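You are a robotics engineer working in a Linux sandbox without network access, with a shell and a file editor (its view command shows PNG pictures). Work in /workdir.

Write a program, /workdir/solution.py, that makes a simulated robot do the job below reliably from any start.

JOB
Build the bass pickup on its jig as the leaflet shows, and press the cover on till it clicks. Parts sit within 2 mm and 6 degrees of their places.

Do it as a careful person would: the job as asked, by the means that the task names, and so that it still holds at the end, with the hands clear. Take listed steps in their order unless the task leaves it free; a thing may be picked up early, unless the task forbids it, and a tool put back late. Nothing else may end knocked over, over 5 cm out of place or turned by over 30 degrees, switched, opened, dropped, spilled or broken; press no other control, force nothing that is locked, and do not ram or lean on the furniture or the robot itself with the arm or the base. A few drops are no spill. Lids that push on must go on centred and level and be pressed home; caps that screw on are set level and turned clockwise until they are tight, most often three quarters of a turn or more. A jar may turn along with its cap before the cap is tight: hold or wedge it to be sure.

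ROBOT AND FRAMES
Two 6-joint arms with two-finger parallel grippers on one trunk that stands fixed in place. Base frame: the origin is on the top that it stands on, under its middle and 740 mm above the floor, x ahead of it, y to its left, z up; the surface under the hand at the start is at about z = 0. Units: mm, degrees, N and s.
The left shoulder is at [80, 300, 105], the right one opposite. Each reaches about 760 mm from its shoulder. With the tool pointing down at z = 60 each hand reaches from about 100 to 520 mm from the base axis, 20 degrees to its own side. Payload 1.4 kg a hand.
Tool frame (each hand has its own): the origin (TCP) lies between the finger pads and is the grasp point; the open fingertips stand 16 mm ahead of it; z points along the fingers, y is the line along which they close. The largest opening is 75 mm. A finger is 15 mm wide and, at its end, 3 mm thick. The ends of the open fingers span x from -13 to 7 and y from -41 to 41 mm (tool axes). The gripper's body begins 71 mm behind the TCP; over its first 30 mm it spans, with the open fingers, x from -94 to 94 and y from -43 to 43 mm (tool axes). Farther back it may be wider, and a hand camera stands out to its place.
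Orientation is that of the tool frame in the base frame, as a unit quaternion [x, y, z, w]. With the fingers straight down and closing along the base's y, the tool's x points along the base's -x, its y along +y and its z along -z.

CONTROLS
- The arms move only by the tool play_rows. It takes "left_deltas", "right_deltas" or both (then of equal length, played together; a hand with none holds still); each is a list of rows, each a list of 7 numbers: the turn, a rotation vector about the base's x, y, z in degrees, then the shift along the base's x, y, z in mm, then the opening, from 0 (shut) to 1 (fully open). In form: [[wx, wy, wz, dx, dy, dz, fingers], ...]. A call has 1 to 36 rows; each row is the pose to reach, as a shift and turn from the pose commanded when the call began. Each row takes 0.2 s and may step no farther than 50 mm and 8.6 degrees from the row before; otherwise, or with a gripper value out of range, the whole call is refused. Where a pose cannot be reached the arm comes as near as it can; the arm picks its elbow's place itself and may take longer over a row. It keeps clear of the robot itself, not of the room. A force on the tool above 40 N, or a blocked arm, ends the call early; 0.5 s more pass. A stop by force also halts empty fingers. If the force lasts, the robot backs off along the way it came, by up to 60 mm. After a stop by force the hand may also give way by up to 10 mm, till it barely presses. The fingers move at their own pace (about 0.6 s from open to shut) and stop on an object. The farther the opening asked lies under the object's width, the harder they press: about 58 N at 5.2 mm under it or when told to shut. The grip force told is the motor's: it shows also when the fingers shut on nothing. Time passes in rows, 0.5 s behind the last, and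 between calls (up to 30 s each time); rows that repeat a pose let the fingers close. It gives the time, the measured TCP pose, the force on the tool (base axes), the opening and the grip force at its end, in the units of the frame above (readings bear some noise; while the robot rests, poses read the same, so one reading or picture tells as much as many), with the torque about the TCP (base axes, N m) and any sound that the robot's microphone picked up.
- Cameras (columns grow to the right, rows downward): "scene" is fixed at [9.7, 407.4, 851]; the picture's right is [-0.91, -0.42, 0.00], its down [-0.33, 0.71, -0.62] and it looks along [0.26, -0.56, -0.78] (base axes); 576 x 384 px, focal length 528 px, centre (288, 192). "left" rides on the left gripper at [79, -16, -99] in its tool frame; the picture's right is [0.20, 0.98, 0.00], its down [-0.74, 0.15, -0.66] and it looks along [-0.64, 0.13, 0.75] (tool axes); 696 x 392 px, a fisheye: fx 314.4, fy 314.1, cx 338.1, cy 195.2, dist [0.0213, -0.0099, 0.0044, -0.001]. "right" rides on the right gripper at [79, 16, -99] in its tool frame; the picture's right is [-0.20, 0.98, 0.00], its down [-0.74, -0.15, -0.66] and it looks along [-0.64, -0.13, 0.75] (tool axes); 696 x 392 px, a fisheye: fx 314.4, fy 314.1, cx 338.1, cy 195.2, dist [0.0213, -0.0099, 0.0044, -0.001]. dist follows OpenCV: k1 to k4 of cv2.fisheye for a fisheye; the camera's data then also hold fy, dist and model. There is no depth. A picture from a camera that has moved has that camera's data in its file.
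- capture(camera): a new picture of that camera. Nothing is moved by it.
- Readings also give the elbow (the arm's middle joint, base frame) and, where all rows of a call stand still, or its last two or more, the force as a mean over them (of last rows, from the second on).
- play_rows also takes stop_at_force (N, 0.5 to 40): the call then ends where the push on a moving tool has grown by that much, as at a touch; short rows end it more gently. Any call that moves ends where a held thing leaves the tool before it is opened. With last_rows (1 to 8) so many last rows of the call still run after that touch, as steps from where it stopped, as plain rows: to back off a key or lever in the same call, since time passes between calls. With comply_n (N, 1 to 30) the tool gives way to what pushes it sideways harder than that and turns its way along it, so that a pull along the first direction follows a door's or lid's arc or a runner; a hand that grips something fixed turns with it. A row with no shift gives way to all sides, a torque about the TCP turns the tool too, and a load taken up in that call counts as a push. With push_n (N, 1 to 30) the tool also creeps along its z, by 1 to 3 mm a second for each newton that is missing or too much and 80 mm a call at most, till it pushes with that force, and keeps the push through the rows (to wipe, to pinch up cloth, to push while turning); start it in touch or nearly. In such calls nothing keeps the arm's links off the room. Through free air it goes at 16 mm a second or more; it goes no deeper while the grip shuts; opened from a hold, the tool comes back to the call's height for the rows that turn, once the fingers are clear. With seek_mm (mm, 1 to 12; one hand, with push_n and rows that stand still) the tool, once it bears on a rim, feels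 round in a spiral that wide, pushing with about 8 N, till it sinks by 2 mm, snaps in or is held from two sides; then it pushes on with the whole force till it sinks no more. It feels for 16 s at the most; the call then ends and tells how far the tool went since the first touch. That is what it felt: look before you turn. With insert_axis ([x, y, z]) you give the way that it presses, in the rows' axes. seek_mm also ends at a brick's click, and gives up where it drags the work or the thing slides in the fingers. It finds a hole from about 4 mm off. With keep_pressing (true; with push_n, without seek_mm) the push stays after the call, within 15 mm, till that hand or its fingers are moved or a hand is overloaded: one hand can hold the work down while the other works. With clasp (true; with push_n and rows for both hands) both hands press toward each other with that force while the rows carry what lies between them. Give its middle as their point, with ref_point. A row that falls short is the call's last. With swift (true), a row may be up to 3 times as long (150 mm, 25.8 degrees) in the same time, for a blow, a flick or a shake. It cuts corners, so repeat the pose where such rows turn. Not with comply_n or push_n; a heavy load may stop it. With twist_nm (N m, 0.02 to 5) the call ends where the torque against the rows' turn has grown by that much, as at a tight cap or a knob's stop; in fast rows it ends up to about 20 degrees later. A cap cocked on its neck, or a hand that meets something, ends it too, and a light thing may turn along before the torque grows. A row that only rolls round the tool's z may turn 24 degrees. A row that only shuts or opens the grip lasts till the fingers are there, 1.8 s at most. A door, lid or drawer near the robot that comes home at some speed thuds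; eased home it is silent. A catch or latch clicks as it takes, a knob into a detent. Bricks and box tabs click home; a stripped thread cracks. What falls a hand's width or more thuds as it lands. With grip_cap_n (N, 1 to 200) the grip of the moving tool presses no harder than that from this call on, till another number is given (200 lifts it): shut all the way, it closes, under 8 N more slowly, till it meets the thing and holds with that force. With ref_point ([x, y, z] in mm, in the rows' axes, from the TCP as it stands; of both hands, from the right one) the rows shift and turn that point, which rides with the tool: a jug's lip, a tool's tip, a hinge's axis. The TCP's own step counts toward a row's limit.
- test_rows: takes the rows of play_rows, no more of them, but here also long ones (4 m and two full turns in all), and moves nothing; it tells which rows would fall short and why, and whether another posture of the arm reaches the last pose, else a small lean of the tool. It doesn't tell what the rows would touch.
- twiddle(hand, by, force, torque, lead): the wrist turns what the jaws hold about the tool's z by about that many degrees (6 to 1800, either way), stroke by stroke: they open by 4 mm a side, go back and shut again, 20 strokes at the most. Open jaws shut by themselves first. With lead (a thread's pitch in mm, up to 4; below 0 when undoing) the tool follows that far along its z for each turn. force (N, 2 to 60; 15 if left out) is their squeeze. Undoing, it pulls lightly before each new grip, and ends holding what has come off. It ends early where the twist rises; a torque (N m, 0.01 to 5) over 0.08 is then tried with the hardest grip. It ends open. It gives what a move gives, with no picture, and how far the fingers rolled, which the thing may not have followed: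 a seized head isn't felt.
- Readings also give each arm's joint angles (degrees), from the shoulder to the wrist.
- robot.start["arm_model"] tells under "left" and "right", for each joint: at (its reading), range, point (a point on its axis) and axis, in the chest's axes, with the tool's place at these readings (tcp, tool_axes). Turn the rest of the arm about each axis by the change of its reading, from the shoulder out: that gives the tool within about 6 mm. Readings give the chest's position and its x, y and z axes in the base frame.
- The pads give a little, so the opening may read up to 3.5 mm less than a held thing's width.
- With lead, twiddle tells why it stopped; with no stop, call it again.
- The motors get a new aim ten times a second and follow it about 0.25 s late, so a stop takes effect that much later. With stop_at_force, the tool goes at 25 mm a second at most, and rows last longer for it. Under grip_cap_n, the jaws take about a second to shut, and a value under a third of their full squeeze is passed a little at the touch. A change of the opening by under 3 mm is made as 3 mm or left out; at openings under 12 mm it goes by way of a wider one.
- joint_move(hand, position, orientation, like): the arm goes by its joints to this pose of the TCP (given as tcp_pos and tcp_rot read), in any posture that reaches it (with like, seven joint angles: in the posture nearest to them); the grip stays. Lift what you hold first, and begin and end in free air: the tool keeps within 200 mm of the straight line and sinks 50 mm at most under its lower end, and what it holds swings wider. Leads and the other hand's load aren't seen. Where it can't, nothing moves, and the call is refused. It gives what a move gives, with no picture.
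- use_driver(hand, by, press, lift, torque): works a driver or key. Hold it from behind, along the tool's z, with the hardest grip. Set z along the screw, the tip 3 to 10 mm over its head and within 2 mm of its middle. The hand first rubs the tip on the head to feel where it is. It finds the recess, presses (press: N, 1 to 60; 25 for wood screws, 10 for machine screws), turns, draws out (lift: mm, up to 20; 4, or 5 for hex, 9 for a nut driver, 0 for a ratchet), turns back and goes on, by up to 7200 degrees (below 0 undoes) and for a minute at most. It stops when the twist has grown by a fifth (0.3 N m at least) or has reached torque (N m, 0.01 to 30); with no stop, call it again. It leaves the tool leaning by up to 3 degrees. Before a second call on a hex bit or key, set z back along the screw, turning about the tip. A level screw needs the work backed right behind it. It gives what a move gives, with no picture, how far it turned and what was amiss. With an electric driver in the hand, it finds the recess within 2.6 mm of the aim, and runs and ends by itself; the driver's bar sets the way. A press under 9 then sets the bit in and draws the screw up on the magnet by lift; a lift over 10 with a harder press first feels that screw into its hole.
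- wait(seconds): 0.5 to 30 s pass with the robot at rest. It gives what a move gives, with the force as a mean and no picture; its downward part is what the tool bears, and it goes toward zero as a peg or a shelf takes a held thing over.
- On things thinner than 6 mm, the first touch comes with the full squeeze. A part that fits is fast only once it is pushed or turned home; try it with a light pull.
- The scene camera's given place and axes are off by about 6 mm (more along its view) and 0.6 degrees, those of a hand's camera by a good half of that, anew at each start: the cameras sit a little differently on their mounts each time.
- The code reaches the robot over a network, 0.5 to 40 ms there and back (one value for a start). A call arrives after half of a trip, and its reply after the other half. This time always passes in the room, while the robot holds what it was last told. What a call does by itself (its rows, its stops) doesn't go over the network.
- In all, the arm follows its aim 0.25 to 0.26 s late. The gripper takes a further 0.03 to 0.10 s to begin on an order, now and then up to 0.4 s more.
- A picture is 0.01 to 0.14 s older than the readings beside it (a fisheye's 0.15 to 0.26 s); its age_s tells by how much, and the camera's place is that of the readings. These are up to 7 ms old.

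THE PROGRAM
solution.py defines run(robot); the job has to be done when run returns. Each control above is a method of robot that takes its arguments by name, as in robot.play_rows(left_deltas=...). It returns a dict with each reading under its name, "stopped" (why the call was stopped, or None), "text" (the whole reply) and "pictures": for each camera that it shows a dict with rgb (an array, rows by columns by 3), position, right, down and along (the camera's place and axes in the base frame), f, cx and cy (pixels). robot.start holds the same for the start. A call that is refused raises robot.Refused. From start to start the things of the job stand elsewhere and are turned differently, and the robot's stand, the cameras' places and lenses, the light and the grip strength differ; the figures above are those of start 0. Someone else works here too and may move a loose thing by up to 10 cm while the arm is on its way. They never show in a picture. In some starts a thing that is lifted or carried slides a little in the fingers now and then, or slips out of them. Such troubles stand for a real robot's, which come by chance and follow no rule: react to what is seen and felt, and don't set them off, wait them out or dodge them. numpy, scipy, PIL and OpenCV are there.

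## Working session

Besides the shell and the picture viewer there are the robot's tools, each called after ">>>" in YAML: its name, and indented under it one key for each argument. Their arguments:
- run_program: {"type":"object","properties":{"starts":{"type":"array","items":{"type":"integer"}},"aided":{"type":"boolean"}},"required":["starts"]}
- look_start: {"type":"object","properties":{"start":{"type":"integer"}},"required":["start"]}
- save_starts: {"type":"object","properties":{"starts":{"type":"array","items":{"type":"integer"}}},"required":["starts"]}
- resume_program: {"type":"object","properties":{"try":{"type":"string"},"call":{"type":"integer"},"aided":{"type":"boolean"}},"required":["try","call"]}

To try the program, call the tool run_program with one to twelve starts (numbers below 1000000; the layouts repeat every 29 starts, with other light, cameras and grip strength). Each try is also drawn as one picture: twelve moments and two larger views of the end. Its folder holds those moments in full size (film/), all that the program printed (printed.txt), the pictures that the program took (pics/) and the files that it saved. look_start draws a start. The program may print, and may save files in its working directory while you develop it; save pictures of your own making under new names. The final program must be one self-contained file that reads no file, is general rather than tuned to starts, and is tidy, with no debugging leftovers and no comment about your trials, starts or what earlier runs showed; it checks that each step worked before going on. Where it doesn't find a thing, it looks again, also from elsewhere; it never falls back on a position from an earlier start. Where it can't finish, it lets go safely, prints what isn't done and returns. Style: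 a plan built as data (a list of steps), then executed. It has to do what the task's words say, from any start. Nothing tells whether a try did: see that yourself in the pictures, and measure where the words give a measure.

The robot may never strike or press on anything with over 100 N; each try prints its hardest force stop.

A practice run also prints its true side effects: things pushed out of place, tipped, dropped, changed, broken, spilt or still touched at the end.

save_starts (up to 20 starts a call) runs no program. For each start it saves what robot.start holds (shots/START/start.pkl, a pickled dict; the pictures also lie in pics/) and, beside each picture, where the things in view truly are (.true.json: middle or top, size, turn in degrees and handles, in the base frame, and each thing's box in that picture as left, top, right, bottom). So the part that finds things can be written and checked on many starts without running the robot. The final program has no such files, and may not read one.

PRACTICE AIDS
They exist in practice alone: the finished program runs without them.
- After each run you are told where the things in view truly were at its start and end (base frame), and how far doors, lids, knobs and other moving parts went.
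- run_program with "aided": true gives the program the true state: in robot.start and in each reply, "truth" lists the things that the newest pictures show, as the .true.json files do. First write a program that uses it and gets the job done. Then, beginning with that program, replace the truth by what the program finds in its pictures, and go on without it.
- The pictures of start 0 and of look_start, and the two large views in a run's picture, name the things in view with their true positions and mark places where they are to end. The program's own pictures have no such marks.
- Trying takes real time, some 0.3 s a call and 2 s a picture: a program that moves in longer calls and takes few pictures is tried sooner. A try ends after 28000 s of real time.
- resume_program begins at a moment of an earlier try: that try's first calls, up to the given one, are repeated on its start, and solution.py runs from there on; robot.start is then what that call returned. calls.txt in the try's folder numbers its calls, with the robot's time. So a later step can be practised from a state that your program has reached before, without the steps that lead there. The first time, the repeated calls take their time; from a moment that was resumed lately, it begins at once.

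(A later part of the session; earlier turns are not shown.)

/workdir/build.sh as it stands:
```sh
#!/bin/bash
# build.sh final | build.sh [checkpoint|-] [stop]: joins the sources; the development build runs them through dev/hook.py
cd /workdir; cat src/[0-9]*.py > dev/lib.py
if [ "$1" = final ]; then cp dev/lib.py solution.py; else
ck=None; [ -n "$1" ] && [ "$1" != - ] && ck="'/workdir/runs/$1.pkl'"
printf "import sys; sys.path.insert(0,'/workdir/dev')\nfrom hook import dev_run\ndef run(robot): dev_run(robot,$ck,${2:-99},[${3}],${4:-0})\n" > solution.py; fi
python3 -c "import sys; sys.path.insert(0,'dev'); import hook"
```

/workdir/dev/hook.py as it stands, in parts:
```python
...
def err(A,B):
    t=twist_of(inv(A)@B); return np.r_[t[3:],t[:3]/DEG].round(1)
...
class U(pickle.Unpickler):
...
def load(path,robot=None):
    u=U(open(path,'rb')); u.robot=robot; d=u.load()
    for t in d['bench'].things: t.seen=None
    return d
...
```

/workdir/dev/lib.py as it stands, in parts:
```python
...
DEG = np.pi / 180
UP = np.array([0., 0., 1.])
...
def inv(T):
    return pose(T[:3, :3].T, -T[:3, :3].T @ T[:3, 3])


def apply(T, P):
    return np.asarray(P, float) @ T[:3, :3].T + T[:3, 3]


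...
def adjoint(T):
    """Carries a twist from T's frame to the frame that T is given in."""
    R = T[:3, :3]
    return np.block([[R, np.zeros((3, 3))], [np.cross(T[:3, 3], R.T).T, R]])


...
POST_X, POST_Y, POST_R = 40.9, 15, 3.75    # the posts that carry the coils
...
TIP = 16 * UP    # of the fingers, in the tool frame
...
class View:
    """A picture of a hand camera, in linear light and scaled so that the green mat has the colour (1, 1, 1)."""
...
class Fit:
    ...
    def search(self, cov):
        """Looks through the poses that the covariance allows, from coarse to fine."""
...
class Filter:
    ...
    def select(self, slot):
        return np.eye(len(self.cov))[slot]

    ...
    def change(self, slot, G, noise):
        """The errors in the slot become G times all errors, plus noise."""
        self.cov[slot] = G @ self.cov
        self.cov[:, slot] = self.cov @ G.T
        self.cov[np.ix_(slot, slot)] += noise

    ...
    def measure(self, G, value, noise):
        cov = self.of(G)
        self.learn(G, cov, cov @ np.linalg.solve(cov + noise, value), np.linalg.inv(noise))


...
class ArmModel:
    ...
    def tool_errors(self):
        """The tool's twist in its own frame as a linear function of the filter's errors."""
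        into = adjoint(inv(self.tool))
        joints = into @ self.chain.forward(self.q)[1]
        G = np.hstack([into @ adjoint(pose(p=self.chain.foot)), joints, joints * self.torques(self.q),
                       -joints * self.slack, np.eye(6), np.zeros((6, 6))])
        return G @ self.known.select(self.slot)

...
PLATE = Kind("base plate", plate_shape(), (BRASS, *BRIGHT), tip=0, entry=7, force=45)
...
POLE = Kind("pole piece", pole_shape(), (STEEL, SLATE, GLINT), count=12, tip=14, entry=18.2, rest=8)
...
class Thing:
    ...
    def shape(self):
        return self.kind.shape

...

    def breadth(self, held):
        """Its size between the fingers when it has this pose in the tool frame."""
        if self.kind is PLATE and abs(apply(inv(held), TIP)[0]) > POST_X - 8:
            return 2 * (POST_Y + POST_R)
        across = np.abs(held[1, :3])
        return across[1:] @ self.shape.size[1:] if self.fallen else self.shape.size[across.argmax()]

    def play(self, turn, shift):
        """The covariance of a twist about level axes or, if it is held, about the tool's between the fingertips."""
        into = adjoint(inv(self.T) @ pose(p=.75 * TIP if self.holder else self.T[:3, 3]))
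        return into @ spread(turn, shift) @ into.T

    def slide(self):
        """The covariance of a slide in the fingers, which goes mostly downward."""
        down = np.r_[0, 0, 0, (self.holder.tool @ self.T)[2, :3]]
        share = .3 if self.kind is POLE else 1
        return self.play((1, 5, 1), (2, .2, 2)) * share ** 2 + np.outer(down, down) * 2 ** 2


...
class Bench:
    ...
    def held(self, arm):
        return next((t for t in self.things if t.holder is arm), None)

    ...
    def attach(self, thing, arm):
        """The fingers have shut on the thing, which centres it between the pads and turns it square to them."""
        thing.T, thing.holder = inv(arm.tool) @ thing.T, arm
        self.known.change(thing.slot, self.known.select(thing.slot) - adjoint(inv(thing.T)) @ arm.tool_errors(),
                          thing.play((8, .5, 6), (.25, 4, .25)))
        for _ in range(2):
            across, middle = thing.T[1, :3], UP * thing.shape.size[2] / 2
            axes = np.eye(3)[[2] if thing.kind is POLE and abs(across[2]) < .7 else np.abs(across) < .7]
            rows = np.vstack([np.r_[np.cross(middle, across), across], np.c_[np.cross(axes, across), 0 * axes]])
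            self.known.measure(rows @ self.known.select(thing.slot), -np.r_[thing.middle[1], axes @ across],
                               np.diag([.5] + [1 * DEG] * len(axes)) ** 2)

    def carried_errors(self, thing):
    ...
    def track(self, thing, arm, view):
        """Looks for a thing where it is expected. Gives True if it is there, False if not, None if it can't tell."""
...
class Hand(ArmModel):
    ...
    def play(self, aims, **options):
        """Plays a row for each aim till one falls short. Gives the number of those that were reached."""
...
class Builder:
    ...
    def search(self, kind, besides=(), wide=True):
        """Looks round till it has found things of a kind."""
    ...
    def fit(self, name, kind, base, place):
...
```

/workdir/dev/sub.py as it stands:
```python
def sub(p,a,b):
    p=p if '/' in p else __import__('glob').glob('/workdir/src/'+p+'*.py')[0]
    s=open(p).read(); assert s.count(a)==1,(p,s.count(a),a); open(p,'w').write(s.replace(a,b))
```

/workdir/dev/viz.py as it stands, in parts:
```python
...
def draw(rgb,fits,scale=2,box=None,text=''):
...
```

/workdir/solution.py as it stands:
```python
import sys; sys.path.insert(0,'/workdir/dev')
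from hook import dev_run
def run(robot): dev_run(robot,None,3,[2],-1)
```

```bash
cd /workdir && cat dev/hook.py && cat dev/sub.py
```

```text
# development wrapper: logs, drawn views and checkpoints round the real program
import sys,pickle,os,time,re,traceback
from viz import *
import lib
class Rec:
    def __init__(s,r): s.r=r; s.start=r.start; s.Refused=r.Refused; s.log=[]; s.last={}
    def __getattr__(s,n):
        def f(**kw):
            r=s.last=getattr(s.r,n)(**kw); s.log.append((n,kw,{k:v for k,v in r.items() if k not in('pictures','truth')}))
            if r.get('heard') or r.get('stopped'): note('  HEARD',r.get('heard'),'STOP',r.get('stopped'),[round(np.linalg.norm(r[h+'_ft_force']),1) for h in('left','right')])
            for k in r:
                if 'out of reach' in k: note('  SHORT',str(r[k])[:90])
                if 'fall short' in k: note('  TEST',len(kw.get('left_deltas') or kw['right_deltas']),str(r[k])[:90])
            return r
        return f
LOG=None; CUR=None; CHAOS=(); SEED=0
def note(*a):
    global LOG
    LOG=LOG or open('dev.txt','w'); print(CUR.n if CUR else 0,*a,file=LOG,flush=True)
def err(A,B):
    t=twist_of(inv(A)@B); return np.r_[t[3:],t[:3]/DEG].round(1)
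class P(pickle.Pickler):
    def persistent_id(s,o): return ('kind',o.name) if isinstance(o,Kind) else ('shape',next((k.name for k in KINDS if k.shape is o),None)) if isinstance(o,Shape) else ('robot',0) if isinstance(o,Rec) else ('none',0) if isinstance(o,Fit) else None
class U(pickle.Unpickler):
    def persistent_load(s,p):
        k=next((k for k in KINDS if k.name==p[1]),None); return {'kind':k,'shape':k and k.shape,'robot':s.robot,'none':None}[p[0]]
def load(path,robot=None):
    u=U(open(path,'rb')); u.robot=robot; d=u.load()
    for t in d['bench'].things: t.seen=None
    return d
class X(Builder):
    base=0; step=0; truth=None; slipped_near_work=False; begun=set()
    def press(s,h,T,*a):
        z=super().press(h,T,*a); note('  PRESSED',round(z,1),'aimed',round(T[2,3],1)); return z
    def save(s,name):
        d={k:v for k,v in s.__dict__.items() if k not in('shots',)}; d['base']=s.n; P(open(name+'.pkl','wb')).dump(d)
    @property
    def now(s): return next((r['time'] for _,_,r in s.robot.log[::-1] if 'time' in r),s.robot.start.get('time'))
    @property
    def n(s): return s.base+len(s.robot.log)
    def look(s,h):
        if s.n>s.__dict__.get('n0',s.n)+420: raise TimeoutError('step too long')
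        t0=time.process_time(); before=set(s.bench.things); import io; b=io.BytesIO(); P(b).dump({k:v for k,v in s.__dict__.items() if k!='shots'})
        v=super().look(h); r=s.robot.last; s.truth=r.get('truth'); p=r['pictures'][h.side]
        fits=[t for t in s.bench.things if t.fit is not None and t.fit.view is v]
        cv2.imwrite(f'v{s.n:03d}.jpg',draw(p['rgb'],[t.fit for t in fits],2,text=f'{s.n}')[...,::-1],[1,88])
        import gzip; pickle.dump(dict(n=s.n,pic=p,side=h.side,truth=s.truth,state=b.getvalue()),gzip.open(f's{s.n:03d}.pkl','wb',1))
        one=lambda t:f"{t.kind.name[:4]}@{t.middle[0]:.0f},{t.middle[1]:.0f},{t.middle[2]:.0f}"+(f"t{tilt(t.T):.0f}" if tilt(t.T)>2 else '')
        note(f'  look {h.side[0]} {time.process_time()-t0:.1f}s',' '.join(f"{'*' if t.holder else ''}{t.kind.name[:2]}{t.fit.share*100:.0f}{'' if t.seen else '!' if t.seen is False else '?'}" for t in fits),*['+'+one(t) for t in s.bench.things if t not in before],*['-'+one(t) for t in before if t not in s.bench.things])
        return v
    def true(s,kind,near):
        L=[t for t in s.truth or [] if kind.name[-3:] in t['name'] and 'leaf' not in t['name'] and 'bridge' not in t['name']]
        return [(t['centre'],t['yaw'],t['tilt']) for t in sorted(L,key=lambda t:np.linalg.norm(t['centre']-near))[:1]]
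    def take(s,t,g):
        note(f'TAKE {t.kind.name} {t.middle.round()} t{tilt(t.T):.0f} {g.hand.side} r{g.hand.distance(t.middle):.0f} grip',g.grip[:3,3].round(),(rotvec(g.grip@DOWN)/DEG).round(),g.opening)
        super().take(t,g); note('  held w',g.hand.width,err(inv(g.grip),t.T))
    def lower(s,t,seat,twin,aside,till,*a):
        h=t.holder; tr=[]; f=h.follow
        def follow(*a,**k): f(*a,**k); tr.append(np.r_[(inv(seat.at())@h.tool@t.T@inv(twin))[:3,3],h.lag])
        h.follow=follow
        try: z=super().lower(t,seat,twin,aside,till,*a)
        finally: del h.follow
        note('  lower',aside,' '.join('%.1f,%.1f,%.1f/%.0f'%tuple(x) for x in tr),'F',h.force[2]); return z
    def put(s,t,seat,twin):
        note('PUT',t.kind.name,'on',seat.base.kind.name if seat.base else seat.at()[:2,3])
        if seat.base and s.step in CHAOS and s.step not in s.__dict__.setdefault('dropped',[]):
            s.dropped.append(s.step); h=t.holder; dice=np.random.default_rng(int(abs(h.read[0,3])*1000)+s.step+abs(SEED))
            def send(control,rows,**o):
                del h.send; k=int(dice.integers(max(len(rows)-7,1) if SEED<0 else 1,max(len(rows)-1,2))); w=min((h.width+9)/OPEN,1)
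                rows=[r[:6]+[w] if i>=k else r for i,r in enumerate(rows)][:k+3]; r=h.send(control,rows,**o)
                for x in s.hands: x.note(r)
                h.aim=h.read; h.opening=0; h.play([h.aim]*4); s.lastdrop=t.kind; note('DROP',t.kind.name,k,len(rows)); raise Mishap('dropped on purpose')
            h.send=send
        return super().put(t,seat,twin)
    def seated(s,t,seat,h,twin):
        ok=super().seated(t,seat,h,twin); note('  SEATED' if ok else '  NOT SEATED',t.seen,t.fit and round(t.fit.share,2),err(seat.at()@twin,t.T),s.true(t.kind,t.middle)); return ok
    def recover(s):
        s.save(f'r{s.n}'); note('RECOVER',f't{s.now}'); super().recover(); k=s.__dict__.pop('lastdrop',None)
        if k: note('LANDED',k.name,s.true(k,s.clue),'found',[(t.middle.round().tolist(),round(tilt(t.T))) for t in s.bench.all(k,k.fallen) if t.loose and np.linalg.norm(t.middle-s.clue)<130])
    def carry_out(s,action,args):
        s.n0=s.n; s.save(f'c{s.n}'); note('STEP',s.step,action,args[:1],f't{s.now}')
        try:
            if s.__dict__.pop('resume_recover',0):
                try: s.recover()
                except Mishap as m: note('PRINT','Trying again:',m)
            super().carry_out(action,args)
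        except (Failure,KeyError) as e:
            if not CHAOS: raise
            note('PRINT','Trying again: FAILED',e)
        s.step+=1
        if action=='survey': note(describe(s.bench))
def find_ck(start):
    import glob
    best=[]
    for d in sorted(glob.glob('/workdir/runs/*/dev.txt'))[::-1][:60]:
        for p in glob.glob(d[:-7]+'[cr][0-9]*.pkl'):
            H=load(p)['hands']; e=[np.linalg.norm((h.read@h.mounts[-1])[:3,3]-start['pictures'][h.side]['position']) for h in H if h.mounts and h.side in start.get('pictures',{})]
            if 'left_tcp_pos' in start: e.append(max(np.linalg.norm(h.read[:3,3]-start[h.side+'_tcp_pos']) for h in H))
            best.append((min(e+[99])+.01*('/r' in p[14:]),p))
        if best and min(best)[0]<.25: break
    note('RESUME',min(best),list(start),start.get('time'))
    return min(best)[1]
def dev_run(robot,ck=None,stop=99,chaos=(),seed=0):
    global CUR,CHAOS,SEED
    fresh=ck and ck.split('/')[-1].startswith('fresh')
    if not ck and robot.start.get('time',1)>0: ck=find_ck(robot.start); print(ck[14:])
    CHAOS,SEED=chaos,seed
    robot=Rec(robot)
    if fresh:
        now=robot.wait(seconds=.5); robot.start=pickle.load(open(f"/workdir/shots/{ck.split('fresh')[1][:-4]}/start.pkl",'rb')); x=X(robot); ck=None
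        for h in x.hands: h.note(now); h.aim=h.read; h.astray=True
    else: x=X(robot) if not ck else X.__new__(X)
    if ck:
        x.__dict__.update(load(ck,robot)); x.resume_recover='/r' in ck[14:]
    CUR=x; plan=make_plan()[x.step:stop]; t0=time.time()
    def pr(*a): note('PRINT',*a); ('Trying' in str(a[0])) or print(x.n,*[str(v)[:60] for v in a])
    lib.print=pr; lib.Builder=lambda r:x; lib.make_plan=lambda:plan
    try: lib.run(robot)
    except Exception as e: note('CRASH',traceback.format_exc().replace('\n',' | ')); print('CRASH',repr(e)[:80])
    finally: pickle.dump(robot.log,open('log.pkl','wb')); note('END',round(time.time()-t0),'s real')
def sub(p,a,b):
    p=p if '/' in p else __import__('glob').glob('/workdir/src/'+p+'*.py')[0]
    s=open(p).read(); assert s.count(a)==1,(p,s.count(a),a); open(p,'w').write(s.replace(a,b))
```

```bash
cd /workdir && cp -r src src_049 && cat > tmp/e.py <<'EOF'
import sys; sys.path.insert(0,'dev')
from sub import sub
sub('50','''    def breadth(self, held):
        """Its size between the fingers when it has this pose in the tool frame."""
        if self.kind is PLATE and abs(apply(inv(held), TIP)[0]) > POST_X - 8:
            return 2 * (POST_Y + POST_R)
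''','''    def posts_gripped(self, held):
        """The x of the pair of posts that is between the fingers when it has this pose in the tool frame, or 0."""
        x = apply(inv(held), TIP)[0]
        return POST_X * np.sign(x) if self.kind is PLATE and abs(x) > POST_X - 8 else 0

    def breadth(self, held):
        """Its size between the fingers when it has this pose in the tool frame."""
        if self.posts_gripped(held):
            return 2 * (POST_Y + POST_R)
''')
sub('50','''        share = .3 if self.kind is POLE else 1
        return self.play((1, 5, 1), (2, .2, 2)) * share ** 2 + np.outer(down, down) * 2 ** 2
''','''        share, swivel = .3 if self.kind is POLE else 1, 5 if self.posts_gripped(self.T) else 1
        return self.play((1, 5, swivel), (2, .2, 2)) * share ** 2 + np.outer(down, down) * 2 ** 2
''')
sub('50','''        """The fingers have shut on the thing, which centres it between the pads and turns it square to them."""
        thing.T, thing.holder = inv(arm.tool) @ thing.T, arm
        self.known.change(thing.slot, self.known.select(thing.slot) - adjoint(inv(thing.T)) @ arm.tool_errors(),
                          thing.play((8, .5, 6), (.25, 4, .25)))
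        for _ in range(2):
            across, middle = thing.T[1, :3], UP * thing.shape.size[2] / 2
            axes = np.eye(3)[[2] if thing.kind is POLE and abs(across[2]) < .7 else np.abs(across) < .7]
            rows = np.vstack([np.r_[np.cross(middle, across), across], np.c_[np.cross(axes, across), 0 * axes]])
            self.known.measure(rows @ self.known.select(thing.slot), -np.r_[thing.middle[1], axes @ across],
                               np.diag([.5] + [1 * DEG] * len(axes)) ** 2)
''','''        """The fingers have shut on the thing, which centres it between the pads and turns flat sides square to them."""
        thing.T, thing.holder = inv(arm.tool) @ thing.T, arm
        posts = thing.posts_gripped(thing.T)
        self.known.change(thing.slot, self.known.select(thing.slot) - adjoint(inv(thing.T)) @ arm.tool_errors(),
                          thing.play((8, .5, 2 if posts else 6), (.25, 4, .25)))
        for _ in range(2):
            across, middle = thing.T[1, :3], np.array([posts, 0, thing.shape.size[2] / 2])
            axes = np.eye(3)[[2] if posts or thing.kind is POLE and abs(across[2]) < .7 else np.abs(across) < .7]
            rows = np.vstack([np.r_[np.cross(middle, across), across], np.c_[np.cross(axes, across), 0 * axes]])
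            self.known.measure(rows @ self.known.select(thing.slot), -np.r_[apply(thing.T, middle)[1], axes @ across],
                               np.diag([.5] + [1 * DEG] * len(axes)) ** 2)
''')
EOF
python3 tmp/e.py && ./build.sh - 3 2 -1 && cat dev/resurvey.py | head -60; ls dev
```

```text
# resurvey.py: replays the recorded surveys with the present code, and tells which pole pieces on the jig are missed
import sys,gzip,pickle,io,glob,os
os.environ['OMP_NUM_THREADS']=os.environ['OPENBLAS_NUM_THREADS']='1'
sys.path.insert(0,'/workdir/dev')
from hook import *
cv2.setNumThreads(1)
def spoil(pic):
    m=os.environ.get('SPOIL')
    if not m: return pic
    x=(pic['rgb'].astype(np.float32)/255)**2.2
    x=x*np.float32(dict(warm=(1.3,1,.75),cool=(.77,1,1.3),bright=(1.5,)*3,dark=(.45,)*3).get(m,(1,1,1)))
    x=np.clip(x,0,1)**(1/2.2)*255
    if m=='blur': x=cv2.GaussianBlur(x,(0,0),.7)
    if m in('dark','grain'): x=x+np.random.default_rng(0).normal(0,2 if m=='dark' else 4,x.shape)
    return dict(pic,rgb=x.round().clip(0,255).astype(np.uint8))
class Done(Exception): pass
class Replay:
    class Refused(Exception): pass
    start={'left_tcp_pos':[399.]}
    def __init__(s,d): s.d,s.log,s.n,s.truth=d,pickle.load(open(d+'/log.pkl','rb')),0,{}
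    def __getattr__(s,name):
        def f(**kw):
            if s.n>=len(s.log) or s.log[s.n][0]!=name: raise Done
            r=dict(s.log[s.n][2]); s.n+=1
            if name=='capture':
                p=pickle.load(gzip.open(f'{s.d}/s{s.n:03d}.pkl')); r['pictures']={p['side']:spoil(p['pic'])}
                for x in p['truth'] or []: s.truth[x['name'],tuple(np.round(np.array(x['centre'])/4))]=x
            return r
        return f
def one(d):
    R=Replay(d); b=Builder.__new__(Builder); b.__dict__.update(load(d+'/c0.pkl',R))
    try: b.survey()
    except Done: print('ran out',d,R.n,flush=True); return d,None
    except Mishap: print('diverged',d,R.n,[(t.middle.round(1),t.hits) for t in b.bench.all(JIG)],[x['centre'] for x in R.truth.values() if 'jig' in x['name']],[b.viewpoint(b.hands[1],*v)[1,3].round(1) for v in VIEWS],flush=True); return d,None
    T=[x for x in R.truth.values() if 'pole' in x['name']]; K=[t for t in b.bench.all(POLE)]
    if not T or not K: return d,None
    P=np.array([x['centre'] for x in T]); Q=np.array([t.middle for t in K]); D=cdist(Q,P)
    off=np.median([Q[i]-P[D[i].argmin()] for i in range(len(Q)) if D[i].min()<30],0)*(1,1,0); D=cdist(Q-off,P); st=b.strays()
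    on=[(P[j].round().tolist(),round(D[:,j].min()),K[D[:,j].argmin()].hits,K[D[:,j].argmin()] in st) for j in range(len(P)) if abs(P[j,2]-20)<3]
    hits={k.name:[t.hits for t in b.bench.all(k)] for k in KINDS[:7]}
    return d,dict(hits=hits,ph=sum(t.hits for t,e in zip(K,D.min(1)) if e<14),on=on,found=int((D.min(0)<14).sum()),true=len(P),false=int((D.min(1)>14).sum()))
if __name__=='__main__':
    from multiprocessing import Pool
    ds=[d for a in sys.argv[1:] for d in sorted(glob.glob(f'/workdir/runs/{a}*')) if os.path.exists(d+'/c0.pkl') and os.path.exists(d+'/log.pkl')]
    res=[(d,r) for d,r in Pool(os.cpu_count()).map(one,ds) if r]
    on=[(d[14:],o) for d,r in res for o in r['on']]
    for d,o in on:
        if o[1]>8 or o[2]<4 or not o[3]: print(d,o)
    print(len(res),'surveys; on the jig',len(on),'missed',sum(o[1]>14 or not o[3] for _,o in on),'; all',*[(k,sum(r[k] for _,r in res)) for k in('true','found','false','ph')])
    for k in KINDS[:7]: print(k.name,'hits',sum(sum(r['hits'][k.name]) for _,r in res),'weak',[(d[14:].replace('_start','_'),r['hits'][k.name]) for d,r in res if len(r['hits'][k.name])<k.count or min(r['hits'][k.name])<2])
__pycache__
ba.py
ba2.py
brief.sh
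crop.py
ends.py
ex.py
fing.py
geo.py
gm.py
hook.py
hs.py
kin.py
lib.py
logs.py
models.py
mont.py
pd.py
pg.py
pl.py
precover.py
ps.py
ps2.py
pv.py
pw.py
rep.py
replay.py
resurvey.py
sh.py
sheet.py
shp.py
st.py
sub.py
viz.py
xp.py
```

```bash
cd /workdir && cat > tmp/t.py <<'EOF'
import sys,gzip,pickle,io,glob,re
sys.path.insert(0,'/workdir/dev')
from hook import *
def state(p):
    u=U(io.BytesIO(p['state'])); u.robot=None; return u.load()
ims=[]
for d in sorted(glob.glob('/workdir/runs/04[89]_*')):
    ns=[int(l.split()[0]) for l in open(d+'/dev.txt') if re.search(r'\*ba\d',l)]
    out=[]
    for n in ns:
        p=pickle.load(gzip.open(f'{d}/s{n:03d}.pkl')); S=state(p); b=S['bench']; h=[h for h in S['hands'] if h.side==p['side']][0]
        t=b.held(h)
        if t.kind is not PLATE: continue
        for x in b.things: x.seen=None
        v=View(p['pic']); T0=t.T.copy(); r=b.track(t,h,v)
        out.append(f"{n}:{t.fit.share*100:.0f}{'' if r else '!'}"+(str(err(T0,t.T)) if np.abs(err(T0,t.T)).max()>1.5 else ''))
        if d.endswith('230') and n in(129,132,292,294): ims.append(draw(p['pic']['rgb'],[t.fit],3,text=str(n))[200:900,700:1400,::-1])
    print(d[14:],*out)
cv2.imwrite('/workdir/tmp/a.png',np.vstack([np.hstack(ims[:2]),np.hstack(ims[2:])]))
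EOF
python3 tmp/t.py
```

```text
048_start157 46:72 50:88 53:86
048_start211 93:66 97:71 101:71
048_start215 45:81 49:86 53:89
048_start219 55:87 58:62 62:60
048_start223 88:57 92:80 95:75
048_start226 53:79 57:80 61:77
048_start229 52:75 55:88 59:85
048_start232 93:78 96:89 99:80
049_start224 94:83 121:89 124:87 129:88
049_start225 94:77 121:85 124:79 128:77
049_start227 126:89 156:91 159:67 161:58
049_start228 50:95 81:91 84:90 89:85
049_start230 94:77[-0.7  2.1  0.6  0.5  4.1 -3.5] 129:86[ 1.5  4.6 -1.1 -0.9  0.5 -7.2] 132:14! 135:13! 155:15! 175:15! 195:16! 212:13! 233:16! 250:80[ 2.4  5.2 -3.  -0.1 -2.7 -8. ] 289:76 292:54! 294:51!
049_start231 55:85 85:69 88:65 92:66
```

View /workdir/tmp/a.png

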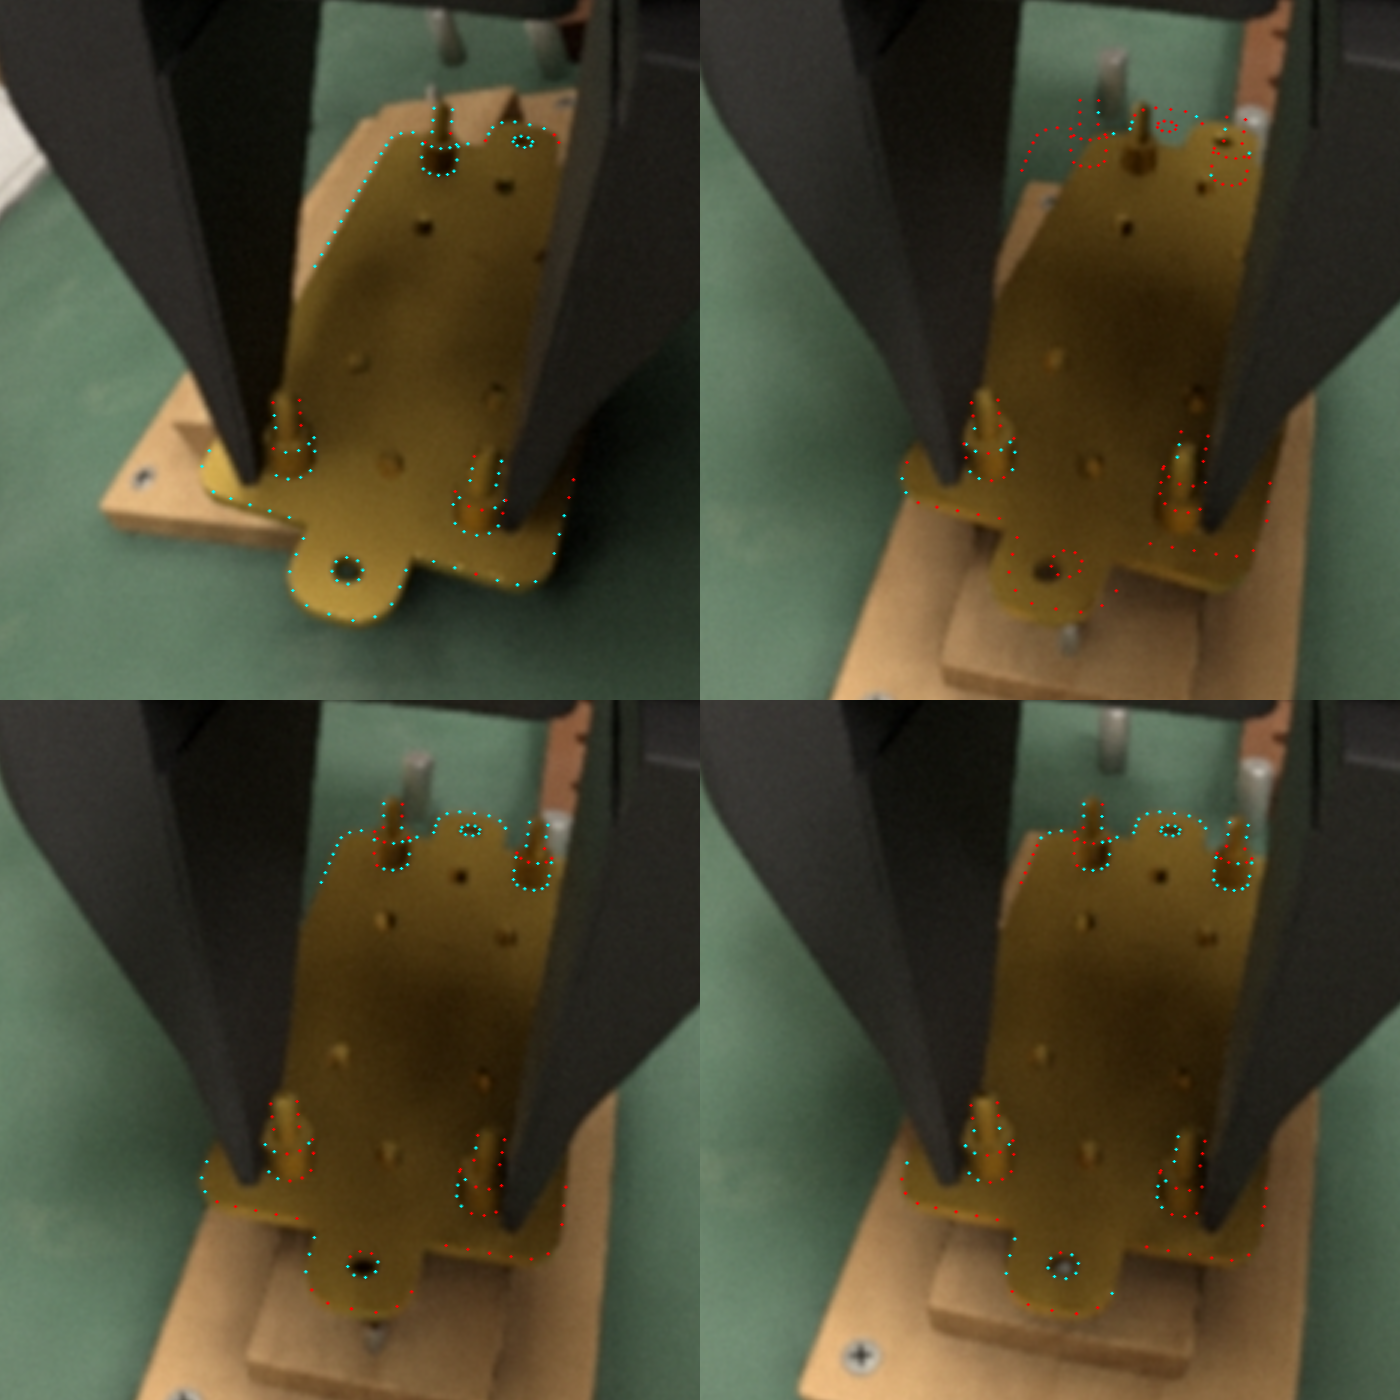

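>>> resume_program:
  try: "049_start230"
  call: 97
  aided: true

```text
start 230: the program ran to its end; ended at 203 s after 52 calls; force stops 0; side effects: none; picture: runs/050_start230/film.png
truly, at the start (base frame, mm): brass base plate middle [273.0, 91.0, 24.0], turned -21.0 degrees; alnico bar middle [358.0, 135.0, 18.0], turned -90.0 degrees; wound coil middle [142.0, -105.0, 6.0], turned 158.0 degrees; wound coil middle [469.0, -212.0, 6.0], turned -83.0 degrees; pole piece middle [310.0, -158.0, 11.0], turned 116.0 degrees; pole piece middle [232.0, -27.0, 11.0], turned -86.0 degrees; pole piece middle [354.0, -182.0, 11.0], turned -160.0 degrees; pole piece middle [291.0, -74.0, 20.0], turned -124.0 degrees; pole piece middle [447.0, 27.0, 11.0], turned 143.0 degrees; pole piece middle [155.0, -13.0, 11.0], turned 136.0 degrees; pole piece middle [213.0, -55.0, 11.0], turned 108.0 degrees; pole piece middle [402.0, -145.0, 11.0], turned -81.0 degrees; pickup cover middle [444.0, 232.0, 11.0], turned -149.0 degrees; knurled post nut middle [398.0, -385.0, 5.0], turned 90.0 degrees; knurled post nut middle [458.0, -385.0, 5.0], turned 90.0 degrees; brass saddle middle [318.0, -385.0, 8.0], turned -79.0 degrees
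truly, at the end (base frame, mm): brass base plate middle [328.0, -50.0, 29.0], turned -90.0 degrees; alnico bar middle [358.0, 135.0, 18.0], turned -90.0 degrees; wound coil middle [142.0, -105.0, 6.0], turned 158.0 degrees; wound coil middle [469.0, -212.0, 6.0], turned -83.0 degrees; pole piece middle [310.0, -158.0, 11.0], turned 116.0 degrees; pole piece middle [232.0, -27.0, 11.0], turned -86.0 degrees; pole piece middle [354.0, -182.0, 11.0], turned -160.0 degrees; pole piece middle [249.0, -69.0, 11.0], turned -127.0 degrees; pole piece middle [447.0, 27.0, 11.0], turned 143.0 degrees; pole piece middle [155.0, -13.0, 11.0], turned 136.0 degrees; pole piece middle [213.0, -55.0, 11.0], turned 108.0 degrees; pickup cover middle [444.0, 232.0, 11.0], turned -149.0 degrees; brass saddle middle [258.0, -445.0, 8.0], turned -84.0 degrees; brass saddle middle [258.0, -385.0, 8.0], turned -99.0 degrees; brass saddle middle [318.0, -445.0, 8.0], turned -94.0 degrees; brass saddle middle [318.0, -385.0, 8.0], turned -79.0 degrees
049_start230/r97.pkl
149 The pickup is built and its cover has clicked.
```

```bash
cd /workdir && cut -c1-200 runs/050_start230/dev.txt | tail -22; ./build.sh final; awk 'length>120' solution.py | wc -l; python3 -m pyflakes solution.py 2>&1 | head; grep -n '#' solution.py | cut -c1-160
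```

```text
0 RESUME (np.float64(0.34166247903554847), '/workdir/runs/049_start230/r97.pkl') ['stopped', 'text', 'time', 'left_tcp_pos', 'left_tcp_rot', 'left_ft_force', 'left_mean force', 'left_torque', 'left_gr
97 STEP 2 fit ('base plate',) t129.4
97 RECOVER t129.4
101   look r 2.0s po98 ji66 po85 po93 co100 po93 po89 po100? ba96 +base@289,-14,16t23
104   look r 0.3s co98 ba94 po92 ji98 co100 po89 po91 ba80
107   look r 0.4s co91 po96 ji95 co100 po95 ra97 po86 po96 ba86 st85 +stan@304,132,2
107 LANDED base plate [([291.0, -11.0, 23.0], -79.0, 23)] found [([288.0, -14.0, 16.0], 23)]
111 TAKE base plate [288. -14.  16.] t23 left r388 grip [41.  0. 19.] [  0.   0. 180.] 50.5
113   look l 0.3s ba70 po93 ji92 co100 po87 ra100 po98 co86 po96 po69 ba91 st100
122   look l 0.4s ba75 po82 ji93 co100 po82 po73 ba84 st97
126   look l 0.4s ba69 po96 ji91 co100 po86 po70 po96 po100 *ba79 st100
126   held w 36.6 [-0.3  0.5  1.3  0.1  0.5 -1.2]
127 PUT base plate on jig
129   look l 0.3s po87 ji92 co100 po93 po91 po96 po96 po98 *ba61
130   lower [0 0]  F 0.8
131   look l 0.3s po89 ji90 co100 po91 po93 po93 po100 po90 po98 *ba55
145   lower [0 0] 0.9,0.6,9.3/-6 0.7,0.5,9.1/-6 0.7,0.5,9.4/-6 0.0,0.1,10.3/-5 -0.3,-0.0,10.2/-4 -0.1,-1.2,9.5/-3 -0.3,-0.9,7.6/-3 0.1,-0.5,7.7/-3 0.2,-0.5,7.3/-2 0.1,-0.5,6.0/-1 -0.1,-0.6,5.1/-1 -0.3
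149   look l 0.3s po93 ji91 co100 po93 po92 po96 po100 po89 po98 ba73
149   SEATED True 0.73 [-0.5 -0.6 -0.3 -0.3  0.3 -0.2] [([328.0, -50.0, 29.0], -90.0, 0)]
149 PRINT The pickup is built and its cover has clicked.
149 END 62 s real
0
python3.13: No module named pyflakes
23:# ---------------------------------------------------------------- geometry
91:# ---------------------------------------------------------------- convex solids: rows of plane normals and offsets
126:# ---------------------------------------------------------------- shapes: origin under the middle, x along the length
128:# What is known of an edge: nothing, or its inside is lighter, darker, redder, yellower or of another hue.
154:        self.edges = np.zeros((0, 12))    # point, direction, outward direction, kind, facing, weight
155:        self.flanks = np.zeros((0, 6))    # of upright cylinders: x, y, z, radius, kind, weight
242:POST_X, POST_Y, POST_R = 40.9, 15, 3.75    # the posts that carry the coils
311:TIP = 16 * UP    # of the fingers, in the tool frame
312:# A finger's sections from its tip back: z, the x of its heel and its thickness.
338:# ---------------------------------------------------------------- pictures
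340:# Of what is too bright for the camera, a glint is white and glare is tinted.
343:CUES = np.array([(.33, .33, .33), (-.33, -.33, -.33), (1, -1, 0), (0, .68, -1)])    # from LIGHT to YELLOW
361:        self.clipped = level > .93 * max(np.percentile(level, 99.9), .72)    # a camera may saturate below full white
555:# ---------------------------------------------------------------- what is known, and how well
662:        self.errors[self.SAG] = np.array([0, .06, .05, .6, .6, 0]) * DEG    # per N m
744:# ---------------------------------------------------------------- the things on the bench
751:    count: int = 1      # of how many such things track is kept
753:    tip: float = 0      # the height of the fingertips over its foot when it is held
754:    entry: float = 0    # the height over its seat at which it first meets the work
755:    rest: float = 0     # the height over its seat down to which the hand can bring it
756:    force: float = 30   # of the grip, in N
757:    fallen: object = None    # the kind that stands for it when it has fallen and lies any way up
794:        self.built = self.sits = False    # it has been put in its seat; it has been seen to sit there
912:        self.mistakes = []    # things that turned out to be something else
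913:        self.lost = []        # the kinds that had to be searched for, and so may have fallen
970:    # ---- what handling tells
1004:    # ---- following known things
1060:            return None    # the grain of wood can pass for its outline
1100:    # ---- finding new things
1149:                for shown in (mid, height - 3) if z else (mid,):    # against wood, only its top may stand out
1248:# ---------------------------------------------------------------- moving an arm
1258:TROUBLES = (Mishap, ValueError, cv2.error)    # the last two arise from pictures that make no sense
1429:# ---------------------------------------------------------------- choosing how to hold and where to put
1446:    grip: np.ndarray    # the tool's pose in the thing's frame
1448:    goal: np.ndarray    # the tool's pose at the seat
1465:        self.setbacks = []    # the tool's poses in grasps that came to nothing
1491:            # Two of its posts give a better hold than its thin edges, and can be got at whatever it leans on.
1580:# ---------------------------------------------------------------- doing the job
1582:# Where to look from: the distance and outward bearing from the arm's foot, the fingers' pitch and the wrist's turn.
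1588:HIGH = 122    # the tool's height for passing over unknown things
1598:        self.work = {}                    # the jig and the parts built so far, by name
1599:        self.begun = set()                # the names of the parts that have been gone for
1600:        self.clue = np.zeros(3)           # where a search begins: where something was last taken or lost
1601:        self.slipped_near_work = False    # whether a pole piece has, and so may have dropped into a hole
1603:    # ---- looking
1705:    # ---- moving parts
1914:    # ---- the steps: each gives True once it is done, and is called again till then
```

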